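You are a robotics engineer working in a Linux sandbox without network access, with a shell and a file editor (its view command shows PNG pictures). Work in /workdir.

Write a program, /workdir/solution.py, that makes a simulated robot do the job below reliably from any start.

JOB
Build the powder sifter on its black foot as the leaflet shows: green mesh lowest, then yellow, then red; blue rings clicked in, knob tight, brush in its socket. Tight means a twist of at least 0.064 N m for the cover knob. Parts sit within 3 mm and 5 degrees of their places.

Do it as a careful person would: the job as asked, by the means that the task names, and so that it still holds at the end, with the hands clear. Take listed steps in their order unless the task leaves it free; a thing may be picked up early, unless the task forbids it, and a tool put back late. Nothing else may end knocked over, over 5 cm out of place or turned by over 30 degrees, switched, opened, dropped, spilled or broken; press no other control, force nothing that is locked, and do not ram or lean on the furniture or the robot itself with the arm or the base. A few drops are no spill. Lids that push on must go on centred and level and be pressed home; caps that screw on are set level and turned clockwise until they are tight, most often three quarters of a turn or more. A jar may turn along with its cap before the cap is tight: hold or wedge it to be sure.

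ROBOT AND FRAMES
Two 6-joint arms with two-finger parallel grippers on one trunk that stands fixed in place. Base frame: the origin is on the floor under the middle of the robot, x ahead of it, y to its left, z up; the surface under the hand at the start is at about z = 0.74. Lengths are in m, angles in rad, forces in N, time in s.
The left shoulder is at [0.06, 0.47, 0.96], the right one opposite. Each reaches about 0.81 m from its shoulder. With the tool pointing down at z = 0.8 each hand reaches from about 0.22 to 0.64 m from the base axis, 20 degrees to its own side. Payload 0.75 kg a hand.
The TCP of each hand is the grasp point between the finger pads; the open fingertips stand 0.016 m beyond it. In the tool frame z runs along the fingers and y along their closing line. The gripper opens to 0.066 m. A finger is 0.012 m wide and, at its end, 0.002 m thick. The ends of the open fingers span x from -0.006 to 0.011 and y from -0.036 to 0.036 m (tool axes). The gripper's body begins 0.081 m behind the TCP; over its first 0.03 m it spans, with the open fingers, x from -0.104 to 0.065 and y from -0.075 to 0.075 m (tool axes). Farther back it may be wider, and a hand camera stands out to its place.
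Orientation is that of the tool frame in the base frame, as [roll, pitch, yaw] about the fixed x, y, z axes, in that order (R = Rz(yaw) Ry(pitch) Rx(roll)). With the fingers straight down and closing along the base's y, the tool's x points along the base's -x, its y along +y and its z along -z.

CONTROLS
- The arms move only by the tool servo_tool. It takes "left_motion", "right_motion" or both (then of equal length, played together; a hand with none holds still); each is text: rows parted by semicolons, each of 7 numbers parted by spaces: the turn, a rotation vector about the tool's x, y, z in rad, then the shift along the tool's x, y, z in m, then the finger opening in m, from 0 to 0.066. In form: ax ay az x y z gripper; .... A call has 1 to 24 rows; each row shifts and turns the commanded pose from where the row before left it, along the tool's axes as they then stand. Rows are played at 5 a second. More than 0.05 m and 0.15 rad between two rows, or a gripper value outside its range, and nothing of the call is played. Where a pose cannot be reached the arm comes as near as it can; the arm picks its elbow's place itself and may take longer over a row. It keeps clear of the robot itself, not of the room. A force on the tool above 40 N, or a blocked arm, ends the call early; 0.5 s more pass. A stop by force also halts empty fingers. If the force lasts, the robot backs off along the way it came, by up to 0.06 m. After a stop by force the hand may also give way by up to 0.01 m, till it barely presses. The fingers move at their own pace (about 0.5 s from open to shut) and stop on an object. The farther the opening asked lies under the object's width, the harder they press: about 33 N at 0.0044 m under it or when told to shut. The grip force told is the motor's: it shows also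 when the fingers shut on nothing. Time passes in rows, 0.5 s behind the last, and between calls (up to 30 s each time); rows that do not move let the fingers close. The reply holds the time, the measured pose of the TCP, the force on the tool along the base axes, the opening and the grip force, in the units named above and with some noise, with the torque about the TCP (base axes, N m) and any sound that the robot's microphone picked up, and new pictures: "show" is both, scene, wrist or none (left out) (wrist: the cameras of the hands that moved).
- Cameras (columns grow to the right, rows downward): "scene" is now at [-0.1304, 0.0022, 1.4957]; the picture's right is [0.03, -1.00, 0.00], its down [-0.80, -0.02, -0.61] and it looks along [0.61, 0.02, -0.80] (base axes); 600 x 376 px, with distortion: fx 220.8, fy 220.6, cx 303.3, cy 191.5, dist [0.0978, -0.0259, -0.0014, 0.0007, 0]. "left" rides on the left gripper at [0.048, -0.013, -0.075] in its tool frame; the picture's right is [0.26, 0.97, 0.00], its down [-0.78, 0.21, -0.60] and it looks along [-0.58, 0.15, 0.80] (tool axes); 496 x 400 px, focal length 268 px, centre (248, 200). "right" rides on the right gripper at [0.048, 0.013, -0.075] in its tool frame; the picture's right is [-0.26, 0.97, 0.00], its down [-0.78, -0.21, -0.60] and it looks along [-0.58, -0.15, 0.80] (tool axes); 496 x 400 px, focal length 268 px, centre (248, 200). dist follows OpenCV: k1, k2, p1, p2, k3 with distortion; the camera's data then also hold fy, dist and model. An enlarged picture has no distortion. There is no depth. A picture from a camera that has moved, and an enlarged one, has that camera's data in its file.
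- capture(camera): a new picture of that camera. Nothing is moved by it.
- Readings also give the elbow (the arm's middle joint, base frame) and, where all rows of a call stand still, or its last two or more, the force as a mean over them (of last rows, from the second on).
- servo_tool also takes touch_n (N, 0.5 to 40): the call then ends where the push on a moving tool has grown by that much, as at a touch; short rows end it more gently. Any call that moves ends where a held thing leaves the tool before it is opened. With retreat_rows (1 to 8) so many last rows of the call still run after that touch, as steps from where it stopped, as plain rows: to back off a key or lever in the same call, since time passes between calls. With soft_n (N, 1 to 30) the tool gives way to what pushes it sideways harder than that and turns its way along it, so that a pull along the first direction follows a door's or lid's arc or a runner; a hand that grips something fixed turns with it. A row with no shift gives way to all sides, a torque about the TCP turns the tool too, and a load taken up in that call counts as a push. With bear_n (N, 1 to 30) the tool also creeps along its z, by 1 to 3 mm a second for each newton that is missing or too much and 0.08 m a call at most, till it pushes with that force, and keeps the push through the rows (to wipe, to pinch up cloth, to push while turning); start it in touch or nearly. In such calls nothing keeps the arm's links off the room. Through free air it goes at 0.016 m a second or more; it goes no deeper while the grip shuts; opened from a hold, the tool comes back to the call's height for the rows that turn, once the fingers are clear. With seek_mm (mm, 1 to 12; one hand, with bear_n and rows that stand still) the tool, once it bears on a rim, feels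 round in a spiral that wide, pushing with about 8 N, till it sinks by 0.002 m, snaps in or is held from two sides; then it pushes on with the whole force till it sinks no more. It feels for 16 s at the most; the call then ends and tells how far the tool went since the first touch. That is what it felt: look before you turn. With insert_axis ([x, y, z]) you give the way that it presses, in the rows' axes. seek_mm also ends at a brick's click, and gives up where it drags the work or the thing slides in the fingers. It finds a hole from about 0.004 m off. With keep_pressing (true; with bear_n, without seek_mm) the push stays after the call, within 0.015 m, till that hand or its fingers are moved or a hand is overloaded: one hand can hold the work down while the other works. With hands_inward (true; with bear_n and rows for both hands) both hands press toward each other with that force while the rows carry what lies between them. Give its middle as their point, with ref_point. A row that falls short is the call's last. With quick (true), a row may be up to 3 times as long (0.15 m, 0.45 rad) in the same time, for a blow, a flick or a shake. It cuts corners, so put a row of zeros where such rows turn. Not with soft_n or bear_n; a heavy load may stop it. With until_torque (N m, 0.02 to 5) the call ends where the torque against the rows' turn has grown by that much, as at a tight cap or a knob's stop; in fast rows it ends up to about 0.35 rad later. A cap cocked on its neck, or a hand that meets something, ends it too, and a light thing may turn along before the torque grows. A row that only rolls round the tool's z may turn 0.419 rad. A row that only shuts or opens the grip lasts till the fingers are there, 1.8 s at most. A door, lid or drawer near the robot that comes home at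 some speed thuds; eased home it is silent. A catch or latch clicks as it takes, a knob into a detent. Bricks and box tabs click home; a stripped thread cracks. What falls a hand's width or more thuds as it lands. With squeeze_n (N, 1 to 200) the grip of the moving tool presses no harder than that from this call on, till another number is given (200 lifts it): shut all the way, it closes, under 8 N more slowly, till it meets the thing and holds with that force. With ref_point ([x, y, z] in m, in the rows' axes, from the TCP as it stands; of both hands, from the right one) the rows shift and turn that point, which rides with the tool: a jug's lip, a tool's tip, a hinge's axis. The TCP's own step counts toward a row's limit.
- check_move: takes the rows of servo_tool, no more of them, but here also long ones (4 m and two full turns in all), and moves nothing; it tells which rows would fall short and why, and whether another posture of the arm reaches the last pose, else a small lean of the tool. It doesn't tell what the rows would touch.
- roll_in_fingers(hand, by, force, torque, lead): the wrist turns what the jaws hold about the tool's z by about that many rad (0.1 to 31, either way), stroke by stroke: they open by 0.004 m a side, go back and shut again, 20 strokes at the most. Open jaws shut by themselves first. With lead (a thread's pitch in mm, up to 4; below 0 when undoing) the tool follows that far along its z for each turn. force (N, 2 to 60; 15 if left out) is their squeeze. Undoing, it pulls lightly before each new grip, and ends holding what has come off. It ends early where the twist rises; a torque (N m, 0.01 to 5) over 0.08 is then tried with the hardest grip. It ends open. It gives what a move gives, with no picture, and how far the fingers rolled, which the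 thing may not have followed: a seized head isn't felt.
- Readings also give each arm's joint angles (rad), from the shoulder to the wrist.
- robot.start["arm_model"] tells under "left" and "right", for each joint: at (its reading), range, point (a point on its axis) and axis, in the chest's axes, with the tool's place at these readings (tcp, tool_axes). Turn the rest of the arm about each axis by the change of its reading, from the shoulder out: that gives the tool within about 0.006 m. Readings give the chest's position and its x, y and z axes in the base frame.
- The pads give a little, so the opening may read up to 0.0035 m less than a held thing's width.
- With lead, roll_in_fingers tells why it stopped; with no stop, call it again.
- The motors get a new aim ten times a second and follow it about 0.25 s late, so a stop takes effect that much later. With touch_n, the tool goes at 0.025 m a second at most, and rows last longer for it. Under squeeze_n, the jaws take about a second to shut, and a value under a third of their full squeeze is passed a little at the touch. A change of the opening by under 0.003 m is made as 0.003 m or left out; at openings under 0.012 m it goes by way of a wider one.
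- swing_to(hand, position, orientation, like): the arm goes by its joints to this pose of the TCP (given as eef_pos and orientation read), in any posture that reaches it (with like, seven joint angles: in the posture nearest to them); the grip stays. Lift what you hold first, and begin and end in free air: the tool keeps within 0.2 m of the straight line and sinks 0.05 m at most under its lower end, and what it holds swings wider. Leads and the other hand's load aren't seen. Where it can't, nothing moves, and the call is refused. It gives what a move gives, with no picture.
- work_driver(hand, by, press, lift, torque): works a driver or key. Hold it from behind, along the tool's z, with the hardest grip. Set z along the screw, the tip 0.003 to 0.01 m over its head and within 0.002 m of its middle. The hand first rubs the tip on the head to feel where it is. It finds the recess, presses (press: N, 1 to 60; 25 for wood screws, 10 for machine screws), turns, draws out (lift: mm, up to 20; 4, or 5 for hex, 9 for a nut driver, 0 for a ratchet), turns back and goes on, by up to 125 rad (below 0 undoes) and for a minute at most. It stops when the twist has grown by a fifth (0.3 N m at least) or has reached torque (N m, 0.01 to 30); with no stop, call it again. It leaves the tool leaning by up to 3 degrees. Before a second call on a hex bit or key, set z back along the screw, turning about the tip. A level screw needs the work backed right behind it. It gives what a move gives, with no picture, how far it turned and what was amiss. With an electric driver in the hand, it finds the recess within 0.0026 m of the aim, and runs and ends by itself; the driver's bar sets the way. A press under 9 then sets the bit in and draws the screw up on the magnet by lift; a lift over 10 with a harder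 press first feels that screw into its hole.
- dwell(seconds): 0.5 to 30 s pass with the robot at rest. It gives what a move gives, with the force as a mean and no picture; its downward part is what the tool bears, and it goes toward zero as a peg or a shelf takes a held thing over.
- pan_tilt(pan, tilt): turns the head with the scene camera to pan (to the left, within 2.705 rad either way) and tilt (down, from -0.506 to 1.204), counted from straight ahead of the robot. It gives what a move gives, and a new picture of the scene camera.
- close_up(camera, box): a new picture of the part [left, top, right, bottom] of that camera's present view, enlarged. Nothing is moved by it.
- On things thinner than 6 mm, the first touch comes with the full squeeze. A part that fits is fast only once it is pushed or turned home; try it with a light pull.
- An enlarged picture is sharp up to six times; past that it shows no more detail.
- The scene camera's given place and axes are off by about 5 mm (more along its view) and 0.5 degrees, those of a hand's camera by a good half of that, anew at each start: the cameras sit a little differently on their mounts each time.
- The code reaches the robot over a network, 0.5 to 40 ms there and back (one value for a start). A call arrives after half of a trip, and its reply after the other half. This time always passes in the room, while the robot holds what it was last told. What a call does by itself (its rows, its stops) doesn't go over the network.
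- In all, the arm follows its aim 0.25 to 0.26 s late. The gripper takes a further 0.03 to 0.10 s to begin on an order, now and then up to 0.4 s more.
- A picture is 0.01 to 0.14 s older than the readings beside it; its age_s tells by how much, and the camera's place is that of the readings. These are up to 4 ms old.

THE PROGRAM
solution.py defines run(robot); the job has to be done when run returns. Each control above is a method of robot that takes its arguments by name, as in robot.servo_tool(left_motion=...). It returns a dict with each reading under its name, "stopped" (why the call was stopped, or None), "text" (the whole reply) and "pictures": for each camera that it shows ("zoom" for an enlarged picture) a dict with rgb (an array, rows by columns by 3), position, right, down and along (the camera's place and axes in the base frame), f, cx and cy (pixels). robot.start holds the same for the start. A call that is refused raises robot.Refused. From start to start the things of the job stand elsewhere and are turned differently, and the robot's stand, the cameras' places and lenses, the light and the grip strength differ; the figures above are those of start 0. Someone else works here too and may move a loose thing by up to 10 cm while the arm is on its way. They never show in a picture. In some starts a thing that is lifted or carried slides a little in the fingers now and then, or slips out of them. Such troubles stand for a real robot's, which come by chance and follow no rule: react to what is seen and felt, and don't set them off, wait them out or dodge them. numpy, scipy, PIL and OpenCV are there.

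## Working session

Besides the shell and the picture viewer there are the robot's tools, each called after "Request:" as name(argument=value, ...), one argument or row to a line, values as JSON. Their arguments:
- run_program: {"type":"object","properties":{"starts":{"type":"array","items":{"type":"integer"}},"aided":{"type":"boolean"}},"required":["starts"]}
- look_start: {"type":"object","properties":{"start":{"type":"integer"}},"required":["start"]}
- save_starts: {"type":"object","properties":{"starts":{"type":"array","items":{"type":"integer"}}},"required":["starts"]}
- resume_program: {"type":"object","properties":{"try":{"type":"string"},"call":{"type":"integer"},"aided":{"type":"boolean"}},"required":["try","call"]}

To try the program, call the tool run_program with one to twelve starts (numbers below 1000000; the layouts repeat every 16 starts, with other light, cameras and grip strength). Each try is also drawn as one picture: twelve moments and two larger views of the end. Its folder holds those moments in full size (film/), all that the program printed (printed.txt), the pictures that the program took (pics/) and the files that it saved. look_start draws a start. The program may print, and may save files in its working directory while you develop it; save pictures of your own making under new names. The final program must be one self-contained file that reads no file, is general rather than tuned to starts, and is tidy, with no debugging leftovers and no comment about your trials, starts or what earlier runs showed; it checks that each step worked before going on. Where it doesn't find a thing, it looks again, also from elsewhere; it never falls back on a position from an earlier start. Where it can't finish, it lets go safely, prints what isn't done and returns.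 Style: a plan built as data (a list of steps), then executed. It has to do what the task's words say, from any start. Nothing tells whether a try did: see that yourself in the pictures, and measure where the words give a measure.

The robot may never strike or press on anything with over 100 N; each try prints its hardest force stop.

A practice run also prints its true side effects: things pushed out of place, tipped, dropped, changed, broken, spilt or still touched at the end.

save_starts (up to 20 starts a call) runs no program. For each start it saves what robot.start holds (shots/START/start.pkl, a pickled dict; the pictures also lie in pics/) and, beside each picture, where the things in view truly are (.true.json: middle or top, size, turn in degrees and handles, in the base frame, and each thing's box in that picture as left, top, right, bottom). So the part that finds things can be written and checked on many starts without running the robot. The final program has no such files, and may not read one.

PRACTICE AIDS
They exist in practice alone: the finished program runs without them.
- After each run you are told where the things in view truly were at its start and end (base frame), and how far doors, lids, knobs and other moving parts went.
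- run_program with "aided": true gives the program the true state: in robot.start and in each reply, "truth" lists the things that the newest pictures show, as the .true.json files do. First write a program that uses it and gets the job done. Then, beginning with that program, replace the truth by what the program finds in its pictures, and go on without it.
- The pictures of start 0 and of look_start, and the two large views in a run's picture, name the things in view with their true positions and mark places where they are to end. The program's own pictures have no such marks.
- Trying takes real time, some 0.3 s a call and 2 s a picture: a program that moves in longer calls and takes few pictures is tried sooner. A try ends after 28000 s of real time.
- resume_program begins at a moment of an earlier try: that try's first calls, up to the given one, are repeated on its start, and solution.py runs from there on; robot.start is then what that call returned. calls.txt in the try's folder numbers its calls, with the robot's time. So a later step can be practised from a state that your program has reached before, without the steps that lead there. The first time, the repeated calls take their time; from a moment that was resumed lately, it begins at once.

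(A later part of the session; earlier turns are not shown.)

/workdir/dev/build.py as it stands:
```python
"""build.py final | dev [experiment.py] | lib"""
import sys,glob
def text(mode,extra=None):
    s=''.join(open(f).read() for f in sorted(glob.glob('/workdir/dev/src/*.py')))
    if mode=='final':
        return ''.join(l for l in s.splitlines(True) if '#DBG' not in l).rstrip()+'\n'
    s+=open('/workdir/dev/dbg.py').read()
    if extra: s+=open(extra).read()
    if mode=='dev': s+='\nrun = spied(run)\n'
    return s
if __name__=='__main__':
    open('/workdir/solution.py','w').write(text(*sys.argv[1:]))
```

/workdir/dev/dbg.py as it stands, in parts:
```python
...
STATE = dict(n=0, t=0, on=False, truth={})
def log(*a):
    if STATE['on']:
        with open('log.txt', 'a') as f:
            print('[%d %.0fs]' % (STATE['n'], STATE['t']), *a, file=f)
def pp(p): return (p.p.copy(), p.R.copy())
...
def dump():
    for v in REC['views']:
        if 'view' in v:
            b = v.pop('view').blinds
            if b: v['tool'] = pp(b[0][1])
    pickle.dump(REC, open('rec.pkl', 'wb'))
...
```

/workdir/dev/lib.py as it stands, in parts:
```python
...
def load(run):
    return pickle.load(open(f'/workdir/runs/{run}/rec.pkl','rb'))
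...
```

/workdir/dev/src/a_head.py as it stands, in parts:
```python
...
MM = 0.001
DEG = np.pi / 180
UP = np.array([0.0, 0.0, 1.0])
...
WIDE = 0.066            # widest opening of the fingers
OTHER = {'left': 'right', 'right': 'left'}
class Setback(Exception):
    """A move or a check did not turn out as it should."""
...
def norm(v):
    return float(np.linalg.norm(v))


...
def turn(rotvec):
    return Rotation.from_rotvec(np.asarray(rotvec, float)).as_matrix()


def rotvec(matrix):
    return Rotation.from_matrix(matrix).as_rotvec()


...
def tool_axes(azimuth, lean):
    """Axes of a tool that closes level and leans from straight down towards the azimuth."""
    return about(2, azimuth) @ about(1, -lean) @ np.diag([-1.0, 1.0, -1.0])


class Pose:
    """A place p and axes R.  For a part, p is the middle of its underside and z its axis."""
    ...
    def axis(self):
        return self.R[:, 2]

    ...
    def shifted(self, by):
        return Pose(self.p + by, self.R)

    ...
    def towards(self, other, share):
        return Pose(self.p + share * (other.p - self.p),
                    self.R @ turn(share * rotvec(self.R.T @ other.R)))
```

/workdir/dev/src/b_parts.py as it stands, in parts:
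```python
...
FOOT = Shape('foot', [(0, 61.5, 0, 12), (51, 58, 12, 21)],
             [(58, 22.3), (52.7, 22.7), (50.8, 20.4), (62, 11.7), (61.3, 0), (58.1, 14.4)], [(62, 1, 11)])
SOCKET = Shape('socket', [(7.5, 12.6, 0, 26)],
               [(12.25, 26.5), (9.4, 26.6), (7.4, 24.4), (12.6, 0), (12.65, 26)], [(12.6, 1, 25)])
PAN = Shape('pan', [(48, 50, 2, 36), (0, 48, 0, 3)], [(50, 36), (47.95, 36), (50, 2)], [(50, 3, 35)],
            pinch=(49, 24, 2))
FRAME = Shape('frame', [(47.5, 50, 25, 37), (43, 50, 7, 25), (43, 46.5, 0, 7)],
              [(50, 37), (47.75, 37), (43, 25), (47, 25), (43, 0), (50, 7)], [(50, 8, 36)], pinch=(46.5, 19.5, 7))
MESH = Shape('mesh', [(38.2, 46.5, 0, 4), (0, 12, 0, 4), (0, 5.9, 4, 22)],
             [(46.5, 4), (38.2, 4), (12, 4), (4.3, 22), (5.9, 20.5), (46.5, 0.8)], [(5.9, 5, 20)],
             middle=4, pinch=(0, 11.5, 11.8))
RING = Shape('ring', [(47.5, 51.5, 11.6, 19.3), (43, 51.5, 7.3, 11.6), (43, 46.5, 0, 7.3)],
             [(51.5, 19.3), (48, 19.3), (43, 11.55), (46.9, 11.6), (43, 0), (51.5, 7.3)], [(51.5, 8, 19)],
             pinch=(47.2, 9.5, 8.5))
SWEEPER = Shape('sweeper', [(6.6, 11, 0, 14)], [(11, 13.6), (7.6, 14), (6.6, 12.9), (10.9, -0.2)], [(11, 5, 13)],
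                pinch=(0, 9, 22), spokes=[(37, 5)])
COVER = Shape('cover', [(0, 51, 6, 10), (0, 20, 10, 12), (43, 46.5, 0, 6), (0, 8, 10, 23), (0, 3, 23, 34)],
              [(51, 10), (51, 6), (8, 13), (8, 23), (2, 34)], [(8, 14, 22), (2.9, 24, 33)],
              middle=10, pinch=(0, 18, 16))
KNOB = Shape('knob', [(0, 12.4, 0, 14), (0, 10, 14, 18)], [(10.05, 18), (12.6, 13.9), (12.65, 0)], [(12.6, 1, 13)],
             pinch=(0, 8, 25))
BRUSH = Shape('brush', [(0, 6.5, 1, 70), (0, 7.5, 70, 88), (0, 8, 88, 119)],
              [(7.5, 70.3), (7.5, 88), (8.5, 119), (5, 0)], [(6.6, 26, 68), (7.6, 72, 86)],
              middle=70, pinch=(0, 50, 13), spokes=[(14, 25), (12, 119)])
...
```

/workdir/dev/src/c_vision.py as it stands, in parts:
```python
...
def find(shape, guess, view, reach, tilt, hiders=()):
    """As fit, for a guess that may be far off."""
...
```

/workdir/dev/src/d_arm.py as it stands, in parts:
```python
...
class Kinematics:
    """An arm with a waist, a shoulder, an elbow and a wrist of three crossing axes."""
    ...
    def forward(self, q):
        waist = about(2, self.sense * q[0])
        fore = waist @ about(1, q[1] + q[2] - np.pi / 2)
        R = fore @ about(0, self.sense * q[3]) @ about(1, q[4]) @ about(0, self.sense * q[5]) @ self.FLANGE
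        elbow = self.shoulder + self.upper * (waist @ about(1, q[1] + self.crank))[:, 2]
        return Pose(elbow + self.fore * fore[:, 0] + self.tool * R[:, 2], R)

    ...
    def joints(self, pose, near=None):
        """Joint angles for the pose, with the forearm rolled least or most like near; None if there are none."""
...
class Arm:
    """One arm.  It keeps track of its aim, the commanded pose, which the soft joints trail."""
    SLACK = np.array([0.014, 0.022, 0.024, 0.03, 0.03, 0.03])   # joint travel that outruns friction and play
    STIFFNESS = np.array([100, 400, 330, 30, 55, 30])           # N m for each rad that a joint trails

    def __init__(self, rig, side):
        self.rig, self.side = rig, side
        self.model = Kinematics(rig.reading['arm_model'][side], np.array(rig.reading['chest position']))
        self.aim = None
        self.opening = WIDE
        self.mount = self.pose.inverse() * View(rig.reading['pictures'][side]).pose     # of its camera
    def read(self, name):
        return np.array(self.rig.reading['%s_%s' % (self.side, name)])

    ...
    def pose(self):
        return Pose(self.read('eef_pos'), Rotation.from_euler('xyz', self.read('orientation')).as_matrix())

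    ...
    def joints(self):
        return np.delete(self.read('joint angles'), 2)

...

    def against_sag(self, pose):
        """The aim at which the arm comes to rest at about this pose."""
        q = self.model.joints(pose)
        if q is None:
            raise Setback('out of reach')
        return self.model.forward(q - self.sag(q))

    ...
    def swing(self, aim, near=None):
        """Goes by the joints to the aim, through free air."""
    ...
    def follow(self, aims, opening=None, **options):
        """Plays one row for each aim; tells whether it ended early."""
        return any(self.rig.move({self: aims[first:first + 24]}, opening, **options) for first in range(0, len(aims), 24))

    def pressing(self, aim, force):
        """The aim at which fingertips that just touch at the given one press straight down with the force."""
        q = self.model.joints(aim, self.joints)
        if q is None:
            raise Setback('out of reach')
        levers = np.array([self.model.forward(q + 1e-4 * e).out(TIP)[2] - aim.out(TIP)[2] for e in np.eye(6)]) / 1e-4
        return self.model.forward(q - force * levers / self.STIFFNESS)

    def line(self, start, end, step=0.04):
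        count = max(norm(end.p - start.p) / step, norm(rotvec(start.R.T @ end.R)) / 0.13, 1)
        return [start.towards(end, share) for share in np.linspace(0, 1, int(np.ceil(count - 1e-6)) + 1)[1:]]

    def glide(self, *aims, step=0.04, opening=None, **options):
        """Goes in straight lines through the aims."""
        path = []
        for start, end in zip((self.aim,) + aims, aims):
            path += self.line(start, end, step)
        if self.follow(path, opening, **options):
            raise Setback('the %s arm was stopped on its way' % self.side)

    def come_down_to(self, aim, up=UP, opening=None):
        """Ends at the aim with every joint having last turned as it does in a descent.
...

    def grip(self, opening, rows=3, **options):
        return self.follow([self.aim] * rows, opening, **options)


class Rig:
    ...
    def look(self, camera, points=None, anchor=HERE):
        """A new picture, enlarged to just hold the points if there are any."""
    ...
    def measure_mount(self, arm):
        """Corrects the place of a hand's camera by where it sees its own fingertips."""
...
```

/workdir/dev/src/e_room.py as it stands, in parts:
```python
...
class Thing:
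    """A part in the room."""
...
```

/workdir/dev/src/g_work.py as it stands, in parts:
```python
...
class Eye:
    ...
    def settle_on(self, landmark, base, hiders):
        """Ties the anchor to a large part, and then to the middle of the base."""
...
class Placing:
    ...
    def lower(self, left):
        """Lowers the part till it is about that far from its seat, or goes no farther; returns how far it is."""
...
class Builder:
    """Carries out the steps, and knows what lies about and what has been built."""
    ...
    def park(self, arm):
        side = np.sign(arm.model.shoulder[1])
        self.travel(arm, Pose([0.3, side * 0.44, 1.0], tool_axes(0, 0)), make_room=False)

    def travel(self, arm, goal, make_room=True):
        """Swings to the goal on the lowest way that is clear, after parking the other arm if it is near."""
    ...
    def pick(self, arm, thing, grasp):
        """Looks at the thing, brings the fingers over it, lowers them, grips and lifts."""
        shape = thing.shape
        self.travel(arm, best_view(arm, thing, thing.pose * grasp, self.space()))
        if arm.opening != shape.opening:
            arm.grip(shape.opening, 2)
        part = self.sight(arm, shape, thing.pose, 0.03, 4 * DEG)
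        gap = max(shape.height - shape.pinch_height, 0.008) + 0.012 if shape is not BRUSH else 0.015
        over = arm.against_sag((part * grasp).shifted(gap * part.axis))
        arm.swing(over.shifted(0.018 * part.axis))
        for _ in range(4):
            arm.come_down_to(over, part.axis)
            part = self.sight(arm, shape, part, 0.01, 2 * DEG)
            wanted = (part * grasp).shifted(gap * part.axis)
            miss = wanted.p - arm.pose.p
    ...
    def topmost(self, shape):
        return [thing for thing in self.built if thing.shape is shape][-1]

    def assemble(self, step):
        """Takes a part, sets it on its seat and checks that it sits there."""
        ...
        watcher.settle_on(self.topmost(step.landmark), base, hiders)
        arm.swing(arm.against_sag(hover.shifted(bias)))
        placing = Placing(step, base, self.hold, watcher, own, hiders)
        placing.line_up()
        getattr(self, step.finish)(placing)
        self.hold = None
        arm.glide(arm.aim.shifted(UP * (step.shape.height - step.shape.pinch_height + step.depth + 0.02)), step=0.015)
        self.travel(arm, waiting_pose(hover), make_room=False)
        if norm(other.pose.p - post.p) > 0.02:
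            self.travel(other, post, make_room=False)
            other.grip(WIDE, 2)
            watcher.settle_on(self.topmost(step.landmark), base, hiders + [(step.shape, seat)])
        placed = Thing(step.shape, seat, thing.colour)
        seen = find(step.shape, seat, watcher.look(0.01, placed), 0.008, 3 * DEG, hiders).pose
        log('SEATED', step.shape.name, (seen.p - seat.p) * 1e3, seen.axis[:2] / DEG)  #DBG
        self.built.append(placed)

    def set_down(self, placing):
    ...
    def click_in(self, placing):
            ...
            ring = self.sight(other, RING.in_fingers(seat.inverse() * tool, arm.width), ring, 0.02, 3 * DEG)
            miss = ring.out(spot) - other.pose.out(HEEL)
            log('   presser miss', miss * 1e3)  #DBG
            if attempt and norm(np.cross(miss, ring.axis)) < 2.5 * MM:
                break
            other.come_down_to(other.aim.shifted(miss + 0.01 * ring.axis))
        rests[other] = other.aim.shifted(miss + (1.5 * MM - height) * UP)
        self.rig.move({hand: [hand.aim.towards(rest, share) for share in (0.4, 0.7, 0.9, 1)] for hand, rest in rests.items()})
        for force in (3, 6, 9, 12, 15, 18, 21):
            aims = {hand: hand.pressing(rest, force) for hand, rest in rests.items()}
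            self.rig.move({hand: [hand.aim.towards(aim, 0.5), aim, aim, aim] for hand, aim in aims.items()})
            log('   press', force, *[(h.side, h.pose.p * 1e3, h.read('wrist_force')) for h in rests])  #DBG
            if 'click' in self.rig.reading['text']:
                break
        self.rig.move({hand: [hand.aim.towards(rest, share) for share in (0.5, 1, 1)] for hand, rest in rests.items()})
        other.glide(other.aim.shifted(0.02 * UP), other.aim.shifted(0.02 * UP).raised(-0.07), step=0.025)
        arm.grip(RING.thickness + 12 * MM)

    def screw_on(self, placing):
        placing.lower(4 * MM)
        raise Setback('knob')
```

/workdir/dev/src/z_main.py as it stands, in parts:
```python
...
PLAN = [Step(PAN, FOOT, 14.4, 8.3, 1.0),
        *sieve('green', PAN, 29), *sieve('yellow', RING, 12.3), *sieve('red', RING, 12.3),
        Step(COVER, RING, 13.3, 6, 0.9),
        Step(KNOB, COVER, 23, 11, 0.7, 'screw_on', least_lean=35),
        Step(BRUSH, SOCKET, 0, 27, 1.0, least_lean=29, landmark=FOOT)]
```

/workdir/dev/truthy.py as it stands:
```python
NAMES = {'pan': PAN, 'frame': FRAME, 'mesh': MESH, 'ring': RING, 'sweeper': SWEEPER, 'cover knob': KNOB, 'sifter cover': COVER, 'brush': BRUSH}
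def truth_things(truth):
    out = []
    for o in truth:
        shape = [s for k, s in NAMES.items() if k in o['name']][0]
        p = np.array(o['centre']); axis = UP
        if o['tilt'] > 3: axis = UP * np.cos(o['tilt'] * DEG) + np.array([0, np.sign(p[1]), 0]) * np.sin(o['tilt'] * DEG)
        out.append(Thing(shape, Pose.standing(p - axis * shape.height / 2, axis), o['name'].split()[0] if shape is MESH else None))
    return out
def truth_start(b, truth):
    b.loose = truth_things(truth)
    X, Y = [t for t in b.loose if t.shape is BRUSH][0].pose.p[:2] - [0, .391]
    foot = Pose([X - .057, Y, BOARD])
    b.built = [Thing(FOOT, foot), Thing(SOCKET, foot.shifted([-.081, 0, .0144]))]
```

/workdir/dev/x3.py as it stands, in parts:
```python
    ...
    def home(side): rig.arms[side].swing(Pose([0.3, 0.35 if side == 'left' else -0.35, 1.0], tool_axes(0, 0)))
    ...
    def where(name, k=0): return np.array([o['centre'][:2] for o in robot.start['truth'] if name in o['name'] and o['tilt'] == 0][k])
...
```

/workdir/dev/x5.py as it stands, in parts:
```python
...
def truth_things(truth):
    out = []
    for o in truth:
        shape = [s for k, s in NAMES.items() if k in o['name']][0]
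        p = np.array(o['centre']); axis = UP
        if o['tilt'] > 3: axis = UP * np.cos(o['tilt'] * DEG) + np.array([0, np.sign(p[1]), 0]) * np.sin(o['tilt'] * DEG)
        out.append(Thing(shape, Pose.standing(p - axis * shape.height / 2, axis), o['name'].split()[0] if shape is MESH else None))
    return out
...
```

```bash
cd /workdir/dev
python - <<'EOF'
from lib import *
r=load('012_start10')
st=pickle.load(open('/workdir/shots/10/start.pkl','rb'))
K={s:Kinematics(st['arm_model'][s],np.array(st['chest position'])) for s in OTHER}
for a in r['arm']:
    if 159<=a['call']<=169 or 119<=a['call']<=130:
        A=Pose(*a['aim']); up=K[a['side']].joints(A.shifted(0.012*UP),a['q'])-a['qa']
        print(a['call'],a['side'][0],a['kind'],'dq mrad',np.round((a['q']-a['qa'])*1e3),'up',np.round(up*1e3,1),'dp',np.round((Pose(*a['pose']).p-A.p)*1e3,1),a['force'])
EOF
```

```text
119 r swing dq mrad [  5.   8.  15. -14.   4.  14.] up [  0.  -10.3 -21.    5.5  30.9  -7.1] dp [ -4.5  -1.6 -13. ] [-12.2 -12.8   0.2]
121 r servo dq mrad [ 3. 15.  6.  3.  1. -0.] up [  0.  -14.4 -13.8   0.8  28.2  -0.9] dp [ -3.7  -0.1 -13.4] [3.7 2.7 1.3]
123 r servo dq mrad [ 1. 14.  5.  6.  4.  1.] up [  0.  -15.1 -12.7   1.4  27.8  -1.7] dp [ -2.8  -1.4 -12.3] [-0.2  0.1  1.7]
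125 r servo dq mrad [ 2. 13. -7.  0. 16. -2.] up [  0.  -15.2 -12.5   1.7  27.7  -2. ] dp [-1.9 -1.  -9. ] [-2.7 -3.3  1.6]
127 r servo dq mrad [ 2. 10. -6.  2. 14. -3.] up [  0.  -16.4 -10.3   1.8  26.6  -2.1] dp [-1.8 -0.6 -6.7] [0.7 0.2 3.1]
129 r servo dq mrad [ 2. 10. -4.  0. 12. -4.] up [  0.  -16.6  -9.9   1.8  26.4  -2.1] dp [-1.8 -0.7 -7.2] [1.2 1.3 1.8]
159 l swing dq mrad [  0.   9.  -5. -11.   9.   2.] up [  0.  -20.   -6.   -3.1  22.6  13.1] dp [-1.   2.3 -3.6] [ 1.  -0.6  3.6]
160 l servo dq mrad [-0.  4.  8. -4. -1.  1.] up [  0.  -21.4  -3.3  -3.4  21.4  12.7] dp [-2.6  1.9 -3.9] [-2.5  1.2  2.2]
162 l servo dq mrad [ 1.  7. 14. -5.  3.  1.] up [  0.  -21.7  -3.   -3.6  21.5  12.6] dp [-5.8  3.3 -6.5] [-8.4  4.2  3.1]
164 l servo dq mrad [ 3.  7.  3. -7. -0.  2.] up [  0.  -21.4  -3.4  -3.7  21.6  12.7] dp [-2.2  0.6 -3.7] [ 1.5 -0.8  4.3]
166 l servo dq mrad [ 3.  8.  7. -7.  9.  3.] up [  0.  -21.8  -2.9  -3.6  21.5  12.6] dp [-5.1  2.8 -5.8] [-8.8  5.2  3. ]
168 l servo dq mrad [ 3.  9.  5. -7.  9.  1.] up [  0.  -22.8  -0.8  -3.8  20.5  12.3] dp [-4.4  2.3 -5.1] [-5.3  3.8  2.6]
169 l servo dq mrad [ 1. 10.  3. -8.  8.  0.] up [  0.  -23.1  -0.1  -3.9  20.2  12.2] dp [-4.6  2.5 -5.6] [-5.8  3.3  2.8]
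```

```bash
cd /workdir/dev; cat > x6.py <<'EOF'

def variant(arm, aim, kind):
    m = arm.model
    q = m.joints(aim, arm.joints); above = m.joints(aim.shifted(0.012 * UP), q)
    way = np.where(abs(above - q) > 0.002, np.sign(above - q), [1, -1, 1, 1, 1, 1])
    if kind == 0: return arm.come_down_to(aim)
    back = above + way * np.maximum(arm.SLACK - 0.5 * abs(above - q), 0)
    B = m.forward(back)
    if kind == 1:
        path = arm.line(arm.aim, B, 0.03) + [B] + [m.forward(back + s * (q - back)) for s in (0.12, .3, .48, .64, .77, .87, .94, .98, 1)]
    if kind == 2:
        path = arm.line(arm.aim, B, 0.03) + [B, B] + [m.forward(back + s * (q - back)) for s in np.linspace(0, 1, 17)[1:]]
    if kind == 3:
        path = arm.line(arm.aim, B, 0.03) + [B] + [m.forward(back + s * (q - back)) for s in (0.12, .3, .48, .64, .77, .87, .94, .98, 1, 1, 1, 1, 1, 1)]
    arm.follow(path)
def run(robot):
    b = Builder(robot); rnd = np.random.default_rng(1)
    truth_start(b, robot.start['truth'])
    for arm in b.arms.values(): b.park(arm)
    for side, p, az, lean in (('left', [.44, .158, .84], -60, 30), ('right', [.568, -.007, .9], 42, 41), ('right', [.4, -.3, .84], 20, 20)):
        arm = b.arms[side]; home = Pose(p, tool_axes(az * DEG, lean * DEG))
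        arm.swing(home)
        for kind in range(4):
            out = []
            for k in range(6):
                aim = home.shifted(rnd.uniform(-3, 3, 3) * MM)
                variant(arm, aim, kind)
                out.append(np.concatenate([arm.joints - arm.model.joints(aim, arm.joints), arm.pose.p - aim.p]) * 1e3)
            out = np.array(out); log(side, kind, 'mean', np.round(out.mean(0), 1), 'sd', np.round(out.std(0), 1))
        # slow sweeps of single joints: the band
        q0 = arm.model.joints(home, arm.joints)
        for j in range(6):
            row = []
            for d in (20, 30, 34, 38, 34, 30, 26, 22, 18, 14, 10, 0, -10):
                q = q0.copy(); q[j] += d * 1e-3
                arm.follow([arm.aim.towards(arm.model.forward(q), .6), arm.model.forward(q)]); row.append(int(round((arm.joints - q)[j] * 1e3)))
            log('joint', j, row)
        b.park(arm)
EOF
cat truthy.py x6.py > x6f.py; python build.py dev x6f.py
```

```text
(no output)
```

Request:
run_program(
  starts=[10],
  aided=true,
)

```text
start 10: the program ran to its end; ended at 466 s after 314 calls; force stops 0; side effects: none; picture: runs/013_start10/film.png
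truly, at the start (base frame, m): sifter pan middle [0.504, 0.293, 0.77], turned 178.0 degrees; sifter frame middle [0.331, 0.054, 0.77], turned -2.0 degrees; green fine mesh middle [0.368, -0.085, 0.763], turned -70.0 degrees; lump sweeper middle [0.436, 0.154, 0.759], turned -104.0 degrees; sifter frame middle [0.363, 0.284, 0.77], turned 136.0 degrees; yellow medium mesh middle [0.379, -0.418, 0.761], turned 129.0 degrees; lump sweeper middle [0.521, 0.436, 0.759], turned 139.0 degrees; sifter frame middle [0.337, 0.487, 0.766], turned 69.0 degrees; red coarse mesh middle [0.346, -0.211, 0.763], turned 86.0 degrees; lump sweeper middle [0.481, -0.126, 0.759], turned -153.0 degrees; sifter cover middle [0.647, 0.337, 0.769], turned 12.0 degrees; sieve brush middle [0.6, 0.431, 0.811], turned -90.0 degrees; blue clamp ring middle [0.6, -0.095, 0.762], turned -90.0 degrees; blue clamp ring middle [0.6, -0.223, 0.762], turned -90.0 degrees; blue clamp ring middle [0.597, -0.389, 0.762], turned 79.0 degrees; cover knob middle [0.44, -0.239, 0.761], turned 52.0 degrees
truly, at the end (base frame, m): sifter pan middle [0.504, 0.293, 0.77], turned 178.0 degrees; sifter frame middle [0.331, 0.054, 0.77], turned -2.0 degrees; green fine mesh middle [0.368, -0.085, 0.763], turned -70.0 degrees; lump sweeper middle [0.436, 0.154, 0.759], turned -104.0 degrees; sifter frame middle [0.363, 0.284, 0.77], turned 136.0 degrees; yellow medium mesh middle [0.379, -0.418, 0.761], turned 129.0 degrees; lump sweeper middle [0.521, 0.436, 0.759], turned 139.0 degrees; sifter frame middle [0.337, 0.487, 0.766], turned 69.0 degrees; red coarse mesh middle [0.346, -0.211, 0.763], turned 86.0 degrees; lump sweeper middle [0.481, -0.126, 0.759], turned -153.0 degrees; sifter cover middle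 [0.647, 0.337, 0.769], turned 12.0 degrees; sieve brush middle [0.6, 0.431, 0.811], turned -90.0 degrees; blue clamp ring middle [0.6, -0.095, 0.762], turned -90.0 degrees; blue clamp ring middle [0.6, -0.223, 0.762], turned -90.0 degrees; blue clamp ring middle [0.597, -0.389, 0.762], turned 79.0 degrees; cover knob middle [0.44, -0.239, 0.761], turned 52.0 degrees
```

```bash
cd /workdir/runs; grep -v travel 013_start10/log.txt | cut -c1-200
```

```text
[9 18s] left 0 mean [ 1.7  5.1  1.4 -6.4  3.9  3.5 -2.4  0.3 -3.6] sd [0.3 1.8 2.7 5.3 2.9 5.6 0.5 0.5 0.4]
[15 34s] left 1 mean [ 1.3  4.8  2.8  1.2  3.3 -7.3 -2.5  0.2 -3.1] sd [0.9 1.8 2.4 2.7 2.9 3.  0.5 0.5 0.7]
[21 60s] left 2 mean [-3.2 -1.3  9.9 -1.6  2.4 -3.1 -2.3  3.2 -2.7] sd [ 2.7  1.8  3.1  8.7  3.6 12.1  0.5  0.9  0.4]
[27 83s] left 3 mean [ -7.7  -1.4  12.8  10.7   5.5 -20.8  -2.5   4.7  -3.1] sd [0.6 1.5 1.7 3.6 2.1 5.3 0.3 0.6 0.6]
[40 94s] joint 0 [-13, -10, -13, -11, -7, -7, -10, -6, -7, -8, -10, -10, -9]
[53 107s] joint 1 [-2, -5, -5, -2, 2, 6, 10, 14, 16, 20, 22, 22, 23]
[66 119s] joint 2 [14, 12, 10, 17, 21, 25, 20, 22, 23, 20, 20, 25, 19]
[79 131s] joint 3 [7, 2, 1, 1, 5, -2, 9, 10, 14, 18, 13, 18, 23]
[92 143s] joint 4 [-3, -7, -6, 0, 6, 10, 4, 8, 6, 3, 6, 10, 3]
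[105 155s] joint 5 [-20, -25, -24, -28, -24, -20, -16, -12, -8, -26, -14, -25, -30]
[113 172s] right 0 mean [  1.7  11.7   2.8   1.9   7.3   0.2  -2.6  -0.7 -10.2] sd [1.1 4.7 6.4 3.2 2.5 2.6 1.1 0.6 3.5]
[119 189s] right 1 mean [ 3.3 10.2  2.2  1.5  5.1  1.2 -3.   0.4 -8.6] sd [0.4 4.5 3.2 2.6 2.2 3.6 0.4 0.3 2.5]
[125 216s] right 2 mean [ 4.   4.4 14.1 -2.2 -0.3  7.  -4.1 -0.5 -9.1] sd [1.1 4.3 3.  5.  1.5 4.1 0.4 0.4 2.7]
[131 239s] right 3 mean [ 4.6  1.7 18.9 -0.3  0.   7.5 -5.1 -0.8 -9.5] sd [0.7 3.  4.  2.2 2.7 2.6 0.3 0.8 2.7]
[144 251s] joint 0 [3, 0, -1, -1, 3, 1, 2, 6, 5, 3, 4, 7, 3]
[157 263s] joint 1 [-1, -4, -4, -3, 1, 7, 11, 15, 19, 21, 25, 33, 31]
[170 275s] joint 2 [18, 17, 25, 23, 27, 22, 23, 27, 27, 21, 18, 21, 27]
[183 287s] joint 3 [-2, -10, -14, -9, -3, 1, 5, 2, 6, 1, 5, 1, 2]
[196 299s] joint 4 [-1, -9, -1, -5, -1, 12, -2, 2, 6, -2, 2, 4, 7]
[209 311s] joint 5 [1, -2, 3, -1, 3, 7, 14, 8, 12, 5, 8, 4, 7]
[217 327s] right 0 mean [ 3.2  3.1 -0.4 -3.7  4.4  2.7 -1.3  0.  -1.6] sd [1.5 1.7 1.7 5.2 2.4 6.6 0.3 0.7 0.4]
[223 344s] right 1 mean [  0.8   6.6  -2.8  12.1   3.5 -12.3  -0.8   0.9  -2.1] sd [1.9 1.  3.3 6.6 4.2 7.  0.4 0.3 0.4]
[229 370s] right 2 mean [  3.2   9.2 -10.    8.3  10.1  -8.    0.2   1.9  -1.6] sd [1.4 2.3 3.5 7.2 2.2 8.  0.5 0.8 0.5]
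[235 392s] right 3 mean [  4.7  11.8 -15.9   9.2  15.   -6.4   0.9   3.   -1.4] sd [2.1 1.7 2.3 5.7 4.3 8.  0.5 0.5 0.4]
[248 404s] joint 0 [0, 4, 2, 1, 5, 7, 4, 5, 4, 4, 8, 6, 7]
[261 416s] joint 1 [10, 12, 10, 13, 17, 21, 25, 29, 33, 33, 34, 37, 36]
[274 428s] joint 2 [-15, -17, -16, -18, -14, -10, -8, -7, -10, -8, -4, -6, -6]
[287 440s] joint 3 [-8, -9, 7, 5, 7, -1, 1, 14, 6, 10, 14, 5, 8]
[300 452s] joint 4 [8, 7, 13, 11, 15, 19, 20, 22, 10, 14, 22, 21, 28]
[313 464s] joint 5 [-11, -9, -11, -7, -3, 3, 7, -1, -1, 3, -8, 3, 1]
[314 466s] real time 614
```

```bash
cd /workdir/dev; python - <<'EOF'
from lib import *
r=load('013_start10')
st=pickle.load(open('/workdir/shots/10/start.pkl','rb'))
K={s:Kinematics(st['arm_model'][s],np.array(st['chest position'])) for s in OTHER}
def rows(k,side): return [np.array(x.split(),float) for x in k[side+'_motion'].split(';')]
for mode in (0,0.5,1):
    print('mode',mode)
    aim={}
    out=[]
    for n,(name,k,rep) in enumerate(r['calls'],1):
        if name=='swing_to': aim[k['hand']]=Pose(k['position'],Rotation.from_euler('xyz',k['orientation']).as_matrix()); continue
        for s in OTHER:
            if s+'_motion' in k:
                for row in rows(k,s):
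                    A=aim[s]; aim[s]=Pose(A.p+A.R@turn(mode*row[:3])@row[3:6],A.R@turn(row[:3]))
                P=Pose(rep[s+'_eef_pos'],Rotation.from_euler('xyz',rep[s+'_orientation']).as_matrix())
                out.append((n,np.round((P.p-aim[s].p)*1e3,1),np.round(rotvec(P.R@aim[s].R.T)*1e3)))
    for a,b in ((4,27),(108,131),(212,235)):
        x=np.array([np.concatenate(o[1:]) for o in out if a<=o[0]<=b]).reshape(4,6,6)
        print(np.round(x.mean(1),1).tolist()); 
        if mode==1: print(x[:,:,:3].round(1).tolist())
EOF
```

```text
mode 0
[[-2.4, 0.3, -3.6, 6.8, 8.3, -3.8], [-2.5, 0.2, -3.1, 4.7, 5.5, -7.7], [-2.4, 3.2, -2.7, 6.3, 7.2, -1.7], [-2.5, 4.8, -3.1, 5.2, 9.2, -4.8]]
[[-2.6, -0.7, -10.2, -12.3, 16.7, 0.0], [-3.0, 0.4, -8.6, -8.8, 14.2, 1.7], [-4.1, -0.5, -9.1, -10.3, 14.3, -1.3], [-5.1, -0.8, -9.6, -10.2, 18.3, -2.2]]
[[-1.3, 0.0, -1.6, -5.0, 5.2, 1.7], [-0.8, 0.9, -2.1, 0.5, 7.5, 2.2], [0.2, 1.8, -1.6, -2.0, 9.0, 2.7], [0.9, 3.0, -1.4, -2.7, 10.8, 2.8]]
mode 0.5
[[-1.4, -0.1, -3.8, 6.8, 8.3, -3.8], [-0.0, -0.8, -3.5, 4.7, 5.5, -7.7], [1.4, 1.7, -3.2, 6.3, 7.2, -1.7], [2.6, 2.6, -3.8, 5.2, 9.2, -4.8]]
[[-3.9, 1.2, -11.6, -12.3, 16.7, 0.0], [-6.4, 5.5, -12.1, -8.8, 14.2, 1.7], [-9.3, 7.5, -14.2, -10.3, 14.3, -1.3], [-12.0, 10.0, -16.2, -10.2, 18.3, -2.2]]
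[[-0.4, 0.5, -2.1, -5.0, 5.2, 1.7], [1.5, 2.3, -3.3, 0.5, 7.5, 2.2], [3.6, 4.0, -3.2, -2.0, 9.0, 2.7], [5.5, 6.0, -3.6, -2.7, 10.8, 2.8]]
mode 1
[[-0.5, -0.4, -4.0, 6.8, 8.3, -3.8], [2.4, -1.8, -3.9, 4.7, 5.5, -7.7], [5.1, 0.1, -3.8, 6.3, 7.2, -1.7], [7.6, 0.5, -4.6, 5.2, 9.2, -4.8]]
[[[-1.0, 0.1, -3.1], [-2.2, 0.7, -3.8], [-0.8, -1.0, -4.8], [-0.1, -0.6, -4.0], [0.5, -1.3, -4.1], [0.7, -0.4, -4.0]], [[1.3, -2.1, -3.9], [1.9, -1.5, -3.8], [1.8, -0.9, -5.2], [2.9, -2.1, -3.3], [2.2, -2.3, -3.7], [4.1, -1.7, -3.4]], [[4.1, -0.5, -3.5], [4.3, -0.3, -4.0], [4.8, -0.8, -4.1], [6.4, 1.0, -3.4], [5.3, 0.5, -3.5], [5.6, 0.5, -4.5]], [[6.3, 0.1, -4.7], [7.0, 1.2, -5.0], [7.3, -0.1, -3.5], [8.2, 0.6, -5.0], [8.5, 0.2, -4.1], [8.6, 1.0, -5.3]]]
[[-5.2, 3.2, -13.0, -12.3, 16.7, 0.0], [-9.8, 10.7, -15.5, -8.8, 14.2, 1.7], [-14.5, 15.6, -19.1, -10.3, 14.3, -1.3], [-19.0, 21.0, -22.6, -10.2, 18.3, -2.2]]
[[[-2.1, 0.9, -8.1], [-4.6, 0.9, -18.5], [-6.2, 2.1, -12.1], [-4.5, 3.1, -10.6], [-7.4, 4.9, -16.0], [-6.5, 7.1, -12.7]], [[-8.5, 9.1, -12.4], [-9.5, 9.0, -16.5], [-8.7, 10.6, -13.9], [-10.1, 10.9, -13.5], [-10.3, 12.0, -15.1], [-11.7, 12.8, -21.6]], [[-13.0, 13.9, -20.1], [-13.9, 14.1, -22.7], [-13.8, 15.4, -16.5], [-14.8, 16.5, -17.6], [-14.9, 16.7, -16.6], [-16.5, 17.0, -21.1]], [[-17.5, 18.9, -20.6], [-18.2, 19.8, -19.8], [-18.6, 22.0, -18.5], [-19.3, 20.3, -27.3], [-20.3, 21.8, -25.6], [-19.9, 23.1, -23.9]]]
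[[0.6, 1.0, -2.6, -5.0, 5.2, 1.7], [3.8, 3.7, -4.4, 0.5, 7.5, 2.2], [7.0, 6.2, -4.9, -2.0, 9.0, 2.7], [10.0, 9.1, -5.8, -2.7, 10.8, 2.8]]
[[[-0.6, 0.1, -1.5], [0.4, -0.4, -2.1], [0.4, 0.3, -2.6], [0.6, 2.1, -2.3], [1.2, 2.0, -3.4], [1.4, 2.1, -3.8]], [[3.3, 3.0, -3.8], [2.6, 3.4, -4.6], [3.8, 3.5, -4.3], [3.7, 4.2, -5.0], [3.9, 3.5, -4.7], [5.3, 4.4, -4.2]], [[5.4, 4.6, -4.7], [5.8, 5.1, -4.7], [6.9, 5.9, -4.8], [7.7, 6.8, -4.3], [7.5, 6.4, -6.0], [8.6, 8.5, -4.9]], [[8.6, 8.5, -5.3], [10.1, 7.7, -5.2], [9.5, 8.9, -6.1], [10.0, 9.8, -6.4], [10.4, 9.9, -5.5], [11.7, 9.8, -6.0]]]
```

```bash
cd /workdir/dev
python - <<'EOF'
def sub(p,a,b):
    s=open(p).read(); assert s.count(a)>=1,(p,a); open(p,'w').write(s.replace(a,b))
p='src/d_arm.py'
s=open(p).read()
a=s.index('        q = self.model.joints(aim, self.joints)\n        above'); b=s.index('    def grip(')
s=s[:a]+'''        now, q = self.solve(self.aim), self.solve(aim)
        rise = self.solve(aim.shifted(0.01 * up)) - q
        back = q + np.where(abs(rise) > 0.002, np.sign(rise), [1, -1, 1, 1, 1, 1]) * self.SLACK
        back[1] = q[1] - self.SLACK[1]
        while (self.model.forward(back).p - aim.p) @ up < 0.02 and back[1] > q[1] - 0.12:
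            back[1] -= 0.005
        lifted = self.model.forward(np.where(np.arange(6) == 1, max(back[1], now[1] - 0.03), now))
        high = self.model.forward(back)
        path = self.line(self.aim, lifted, 0.03) + self.line(lifted, high, 0.02) + [high]
        path += [self.model.forward(back + share * (q - back)) for share in (0.15, 0.36, 0.55, 0.7, 0.82, 0.91, 0.97, 1)]
        if self.follow(path, opening):
            raise Setback('the %s arm was stopped on its way' % self.side)

'''+s[b:]
s=s.replace('[0.014, 0.022, 0.024, 0.03, 0.03, 0.03]','[0.014, 0.045, 0.024, 0.03, 0.03, 0.03]')
s=s.replace('''    def against_sag(self, pose):''','''    def solve(self, pose):
        """Joint angles for the pose in the arm's present posture."""
        q = self.model.joints(pose, self.joints)
        if q is None:
            raise Setback('the %s arm does not reach' % self.side)
        return q

    def against_sag(self, pose):''')
s=s.replace('''        q = self.model.joints(aim, self.joints)
        if q is None:
            raise Setback('out of reach')
        levers''','''        q = self.solve(aim)
        levers''')
open(p,'w').write(s)
p='src/g_work.py'
sub(p,"if 'click' in self.rig.reading['text']:","if 'snap' in self.rig.reading['text']:")
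sub(p,"(3, 6, 9, 12, 15, 18, 21)","(4, 7, 9, 11, 13, 15)")
sub(p,'''        if norm(other.pose.p - post.p) > 0.02:
            self.travel(other, post, make_room=False)
            other.grip(WIDE, 2)
            watcher.settle_on(self.topmost(step.landmark), base, hiders + [(step.shape, seat)])
        placed = Thing(step.shape, seat, thing.colour)
        seen = find(step.shape, seat, watcher.look(0.01, placed), 0.008, 3 * DEG, hiders).pose
        log('SEATED', step.shape.name, (seen.p - seat.p) * 1e3, seen.axis[:2] / DEG)  #DBG
''','''        placed = Thing(step.shape, seat, thing.colour)
        if step.finish != 'click_in':
            seen = find(step.shape, seat, watcher.look(0.01, placed), 0.008, 3 * DEG, hiders).pose
            log('SEATED', step.shape.name, (seen.p - seat.p) * 1e3, seen.axis[:2] / DEG)  #DBG
''')
sub(p,'''        placing.lower(4 * MM)
        raise Setback('knob')''','''        placing.lower(4 * MM)
        placing.arm.grip(KNOB.opening)''')
sub(p,'''        if arm.opening != shape.opening:
            arm.grip(shape.opening, 2)
''','''        if arm.opening != shape.opening:
            arm.grip(shape.opening, 3)
''')
EOF
cat > state.py <<'EOF'

def save_state(b, k):
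    import pickle
    st = dict(k=k, call=STATE['n'], loose=[(t.shape.name, pp(t.pose), t.colour) for t in b.loose], built=[(t.shape.name, pp(t.pose), t.colour) for t in b.built],
              arms={s: (pp(a.aim), a.opening, pp(a.mount)) for s, a in b.arms.items()}, watchers={s: pp(e.anchor) for s, e in b.watchers.items()}, carriers={s: pp(e.anchor) for s, e in b.carriers.items()},
              model=b.rig.reading['arm_model'], cameras={c: {a: (x if a != 'rgb' else x.shape) for a, x in p.items()} for c, p in b.rig.cameras.items()})
    pickle.dump(st, open('state%02d.pkl' % k, 'wb'))
def restore(robot, blob):
    import pickle, base64
    st = pickle.loads(base64.b64decode(blob)); S = {s.name: s for s in (FOOT, SOCKET, PAN, FRAME, MESH, RING, SWEEPER, COVER, KNOB, BRUSH)}
    robot.start = dict(robot.start, arm_model=st['model'], pictures={c: dict(p, rgb=np.zeros(p['rgb'], np.uint8)) for c, p in st['cameras'].items()})
    if 'left_eef_pos' not in robot.start: robot.start.update({k: v for k, v in robot.dwell(seconds=0.5).items() if k != 'pictures'})
    b = Builder(robot)
    b.loose = [Thing(S[n], Pose(*p), c) for n, p, c in st['loose']]; b.built = [Thing(S[n], Pose(*p), c) for n, p, c in st['built']]
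    for s, a in b.arms.items():
        a.aim, a.opening, a.mount = Pose(*st['arms'][s][0]), st['arms'][s][1], Pose(*st['arms'][s][2])
        b.watchers[s].anchor = Pose(*st['watchers'][s]); b.carriers[s].anchor = Pose(*st['carriers'][s])
    return b, st['k']
EOF
cat > x5_body.py <<'EOF'

def run(robot):
    b = Builder(robot)
    truth_start(b, robot.start['truth'])
    for arm in b.arms.values():
        b.park(arm)
        b.rig.measure_mount(arm)
    for k, step in enumerate(PLAN):
        log('STEP', k, step.name); save_state(b, k)
        for attempt in range(3):
            try:
                b.assemble(step); break
            except Setback as e:
                log('SETBACK', e)
                if b.hold or attempt == 2: raise
                for arm in b.arms.values():
                    arm.glide(arm.aim.shifted(0.02 * UP)); b.park(arm)
                b.rig.look('scene')
                b.loose = [t for t in truth_things([o for o in b.rig.reading['truth'] if 'board' not in o['name']]) if norm(t.pose.p[:2] - b.built[0].pose.p[:2]) > 0.04]
EOF
cat truthy.py state.py x5_body.py > x5.py; python build.py dev x5.py
```

```text
(no output)
```

Request:
run_program(
  starts=[6,10],
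  aided=true,
)

```text
start 6: the program ran to its end; ended at 301 s after 260 calls; force stops 0; side effects: sifter clamp1 is still touched; picture: runs/014_start6/film.png
truly, at the start (base frame, m): sifter pan middle [0.55, 0.125, 0.77], turned -90.0 degrees; sifter frame middle [0.303, 0.089, 0.77], turned 139.0 degrees; green fine mesh middle [0.278, -0.106, 0.763], turned -12.0 degrees; lump sweeper middle [0.44, 0.182, 0.759], turned -90.0 degrees; sifter frame middle [0.33, 0.253, 0.77], turned -90.0 degrees; yellow medium mesh middle [0.372, -0.438, 0.763], turned 10.0 degrees; lump sweeper middle [0.467, 0.415, 0.759], turned -177.0 degrees; sifter frame middle [0.339, 0.41, 0.77], turned 127.0 degrees; red coarse mesh middle [0.316, -0.252, 0.763], turned 91.0 degrees; lump sweeper middle [0.392, -0.134, 0.759], turned -32.0 degrees; sifter cover middle [0.558, 0.292, 0.769], turned 8.0 degrees; sieve brush middle [0.55, 0.381, 0.811], turned -90.0 degrees; blue clamp ring middle [0.55, -0.145, 0.762], turned -90.0 degrees; blue clamp ring middle [0.55, -0.273, 0.762], turned -90.0 degrees; blue clamp ring middle [0.526, -0.466, 0.76], turned 6.0 degrees; cover knob middle [0.431, -0.316, 0.761], turned 48.0 degrees
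truly, at the end (base frame, m): sifter pan middle [0.491, -0.01, 0.784], turned -119.0 degrees; sifter frame middle [0.492, -0.009, 0.814], turned -164.0 degrees; green fine mesh middle [0.493, -0.009, 0.831], turned 72.0 degrees; lump sweeper middle [0.44, 0.182, 0.759], turned -90.0 degrees; sifter frame middle [0.492, -0.008, 0.856], turned 7.0 degrees; yellow medium mesh middle [0.492, -0.008, 0.873], turned 132.0 degrees; lump sweeper middle [0.467, 0.415, 0.759], turned -177.0 degrees; sifter frame middle [0.339, 0.41, 0.77], turned 127.0 degrees; red coarse mesh middle [0.316, -0.252, 0.763], turned 91.0 degrees; lump sweeper middle [0.496, -0.001, 0.831], turned 70.0 degrees; sifter cover middle [0.558, 0.292, 0.769], turned 8.0 degrees; sieve brush middle [0.55, 0.381, 0.811], turned -90.0 degrees; blue clamp ring middle [0.55, -0.145, 0.762], turned -90.0 degrees; blue clamp ring middle [0.487, -0.005, 0.912], turned 16.0 degrees; blue clamp ring middle [0.492, -0.009, 0.834], turned 149.0 degrees; cover knob middle [0.431, -0.316, 0.761], turned 48.0 degrees
 964, in see
    raise Setback('the %s has slipped out' % hold.shape.name)
<run_path>.Setback: the ring has slipped out

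start 10: the program ran to its end; ended at 274 s after 232 calls; force stops 0; side effects: sifter mesh1 is still touched; picture: runs/014_start10/film.png
truly, at the start (base frame, m): sifter pan middle [0.504, 0.293, 0.77], turned 178.0 degrees; sifter frame middle [0.331, 0.054, 0.77], turned -2.0 degrees; green fine mesh middle [0.368, -0.085, 0.763], turned -70.0 degrees; lump sweeper middle [0.436, 0.154, 0.759], turned -104.0 degrees; sifter frame middle [0.363, 0.284, 0.77], turned 136.0 degrees; yellow medium mesh middle [0.379, -0.418, 0.761], turned 129.0 degrees; lump sweeper middle [0.521, 0.436, 0.759], turned 139.0 degrees; sifter frame middle [0.337, 0.487, 0.766], turned 69.0 degrees; red coarse mesh middle [0.346, -0.211, 0.763], turned 86.0 degrees; lump sweeper middle [0.481, -0.126, 0.759], turned -153.0 degrees; sifter cover middle [0.647, 0.337, 0.769], turned 12.0 degrees; sieve brush middle [0.6, 0.431, 0.811], turned -90.0 degrees; blue clamp ring middle [0.6, -0.095, 0.762], turned -90.0 degrees; blue clamp ring middle [0.6, -0.223, 0.762], turned -90.0 degrees; blue clamp ring middle [0.597, -0.389, 0.762], turned 79.0 degrees; cover knob middle [0.44, -0.239, 0.761], turned 52.0 degrees
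truly, at the end (base frame, m): sifter pan middle [0.541, 0.04, 0.784], turned -78.0 degrees; sifter frame middle [0.541, 0.04, 0.814], turned 136.0 degrees; green fine mesh middle [0.542, 0.039, 0.831], turned -10.0 degrees; lump sweeper middle [0.55, 0.039, 0.831], turned -2.0 degrees; sifter frame middle [0.542, 0.04, 0.856], turned -125.0 degrees; yellow medium mesh middle [0.38, -0.42, 0.802], turned 128.0 degrees; lump sweeper middle [0.521, 0.436, 0.759], turned 139.0 degrees; sifter frame middle [0.337, 0.488, 0.766], turned 69.0 degrees; red coarse mesh middle [0.346, -0.211, 0.763], turned 86.0 degrees; lump sweeper middle [0.481, -0.126, 0.759], turned -153.0 degrees; sifter cover middle [0.647, 0.337, 0.769], turned 12.0 degrees; sieve brush middle [0.6, 0.431, 0.811], turned -90.0 degrees; blue clamp ring middle [0.6, -0.095, 0.762], turned -90.0 degrees; blue clamp ring middle [0.541, 0.04, 0.834], turned 4.0 degrees; blue clamp ring middle [0.597, -0.389, 0.762], turned 79.0 degrees; cover knob middle [0.44, -0.239, 0.761], turned 52.0 degrees
s was refused: %s' % (control, refusal))
<run_path>.Setback: swing_to was refused: it found no way there; nothing moved
```

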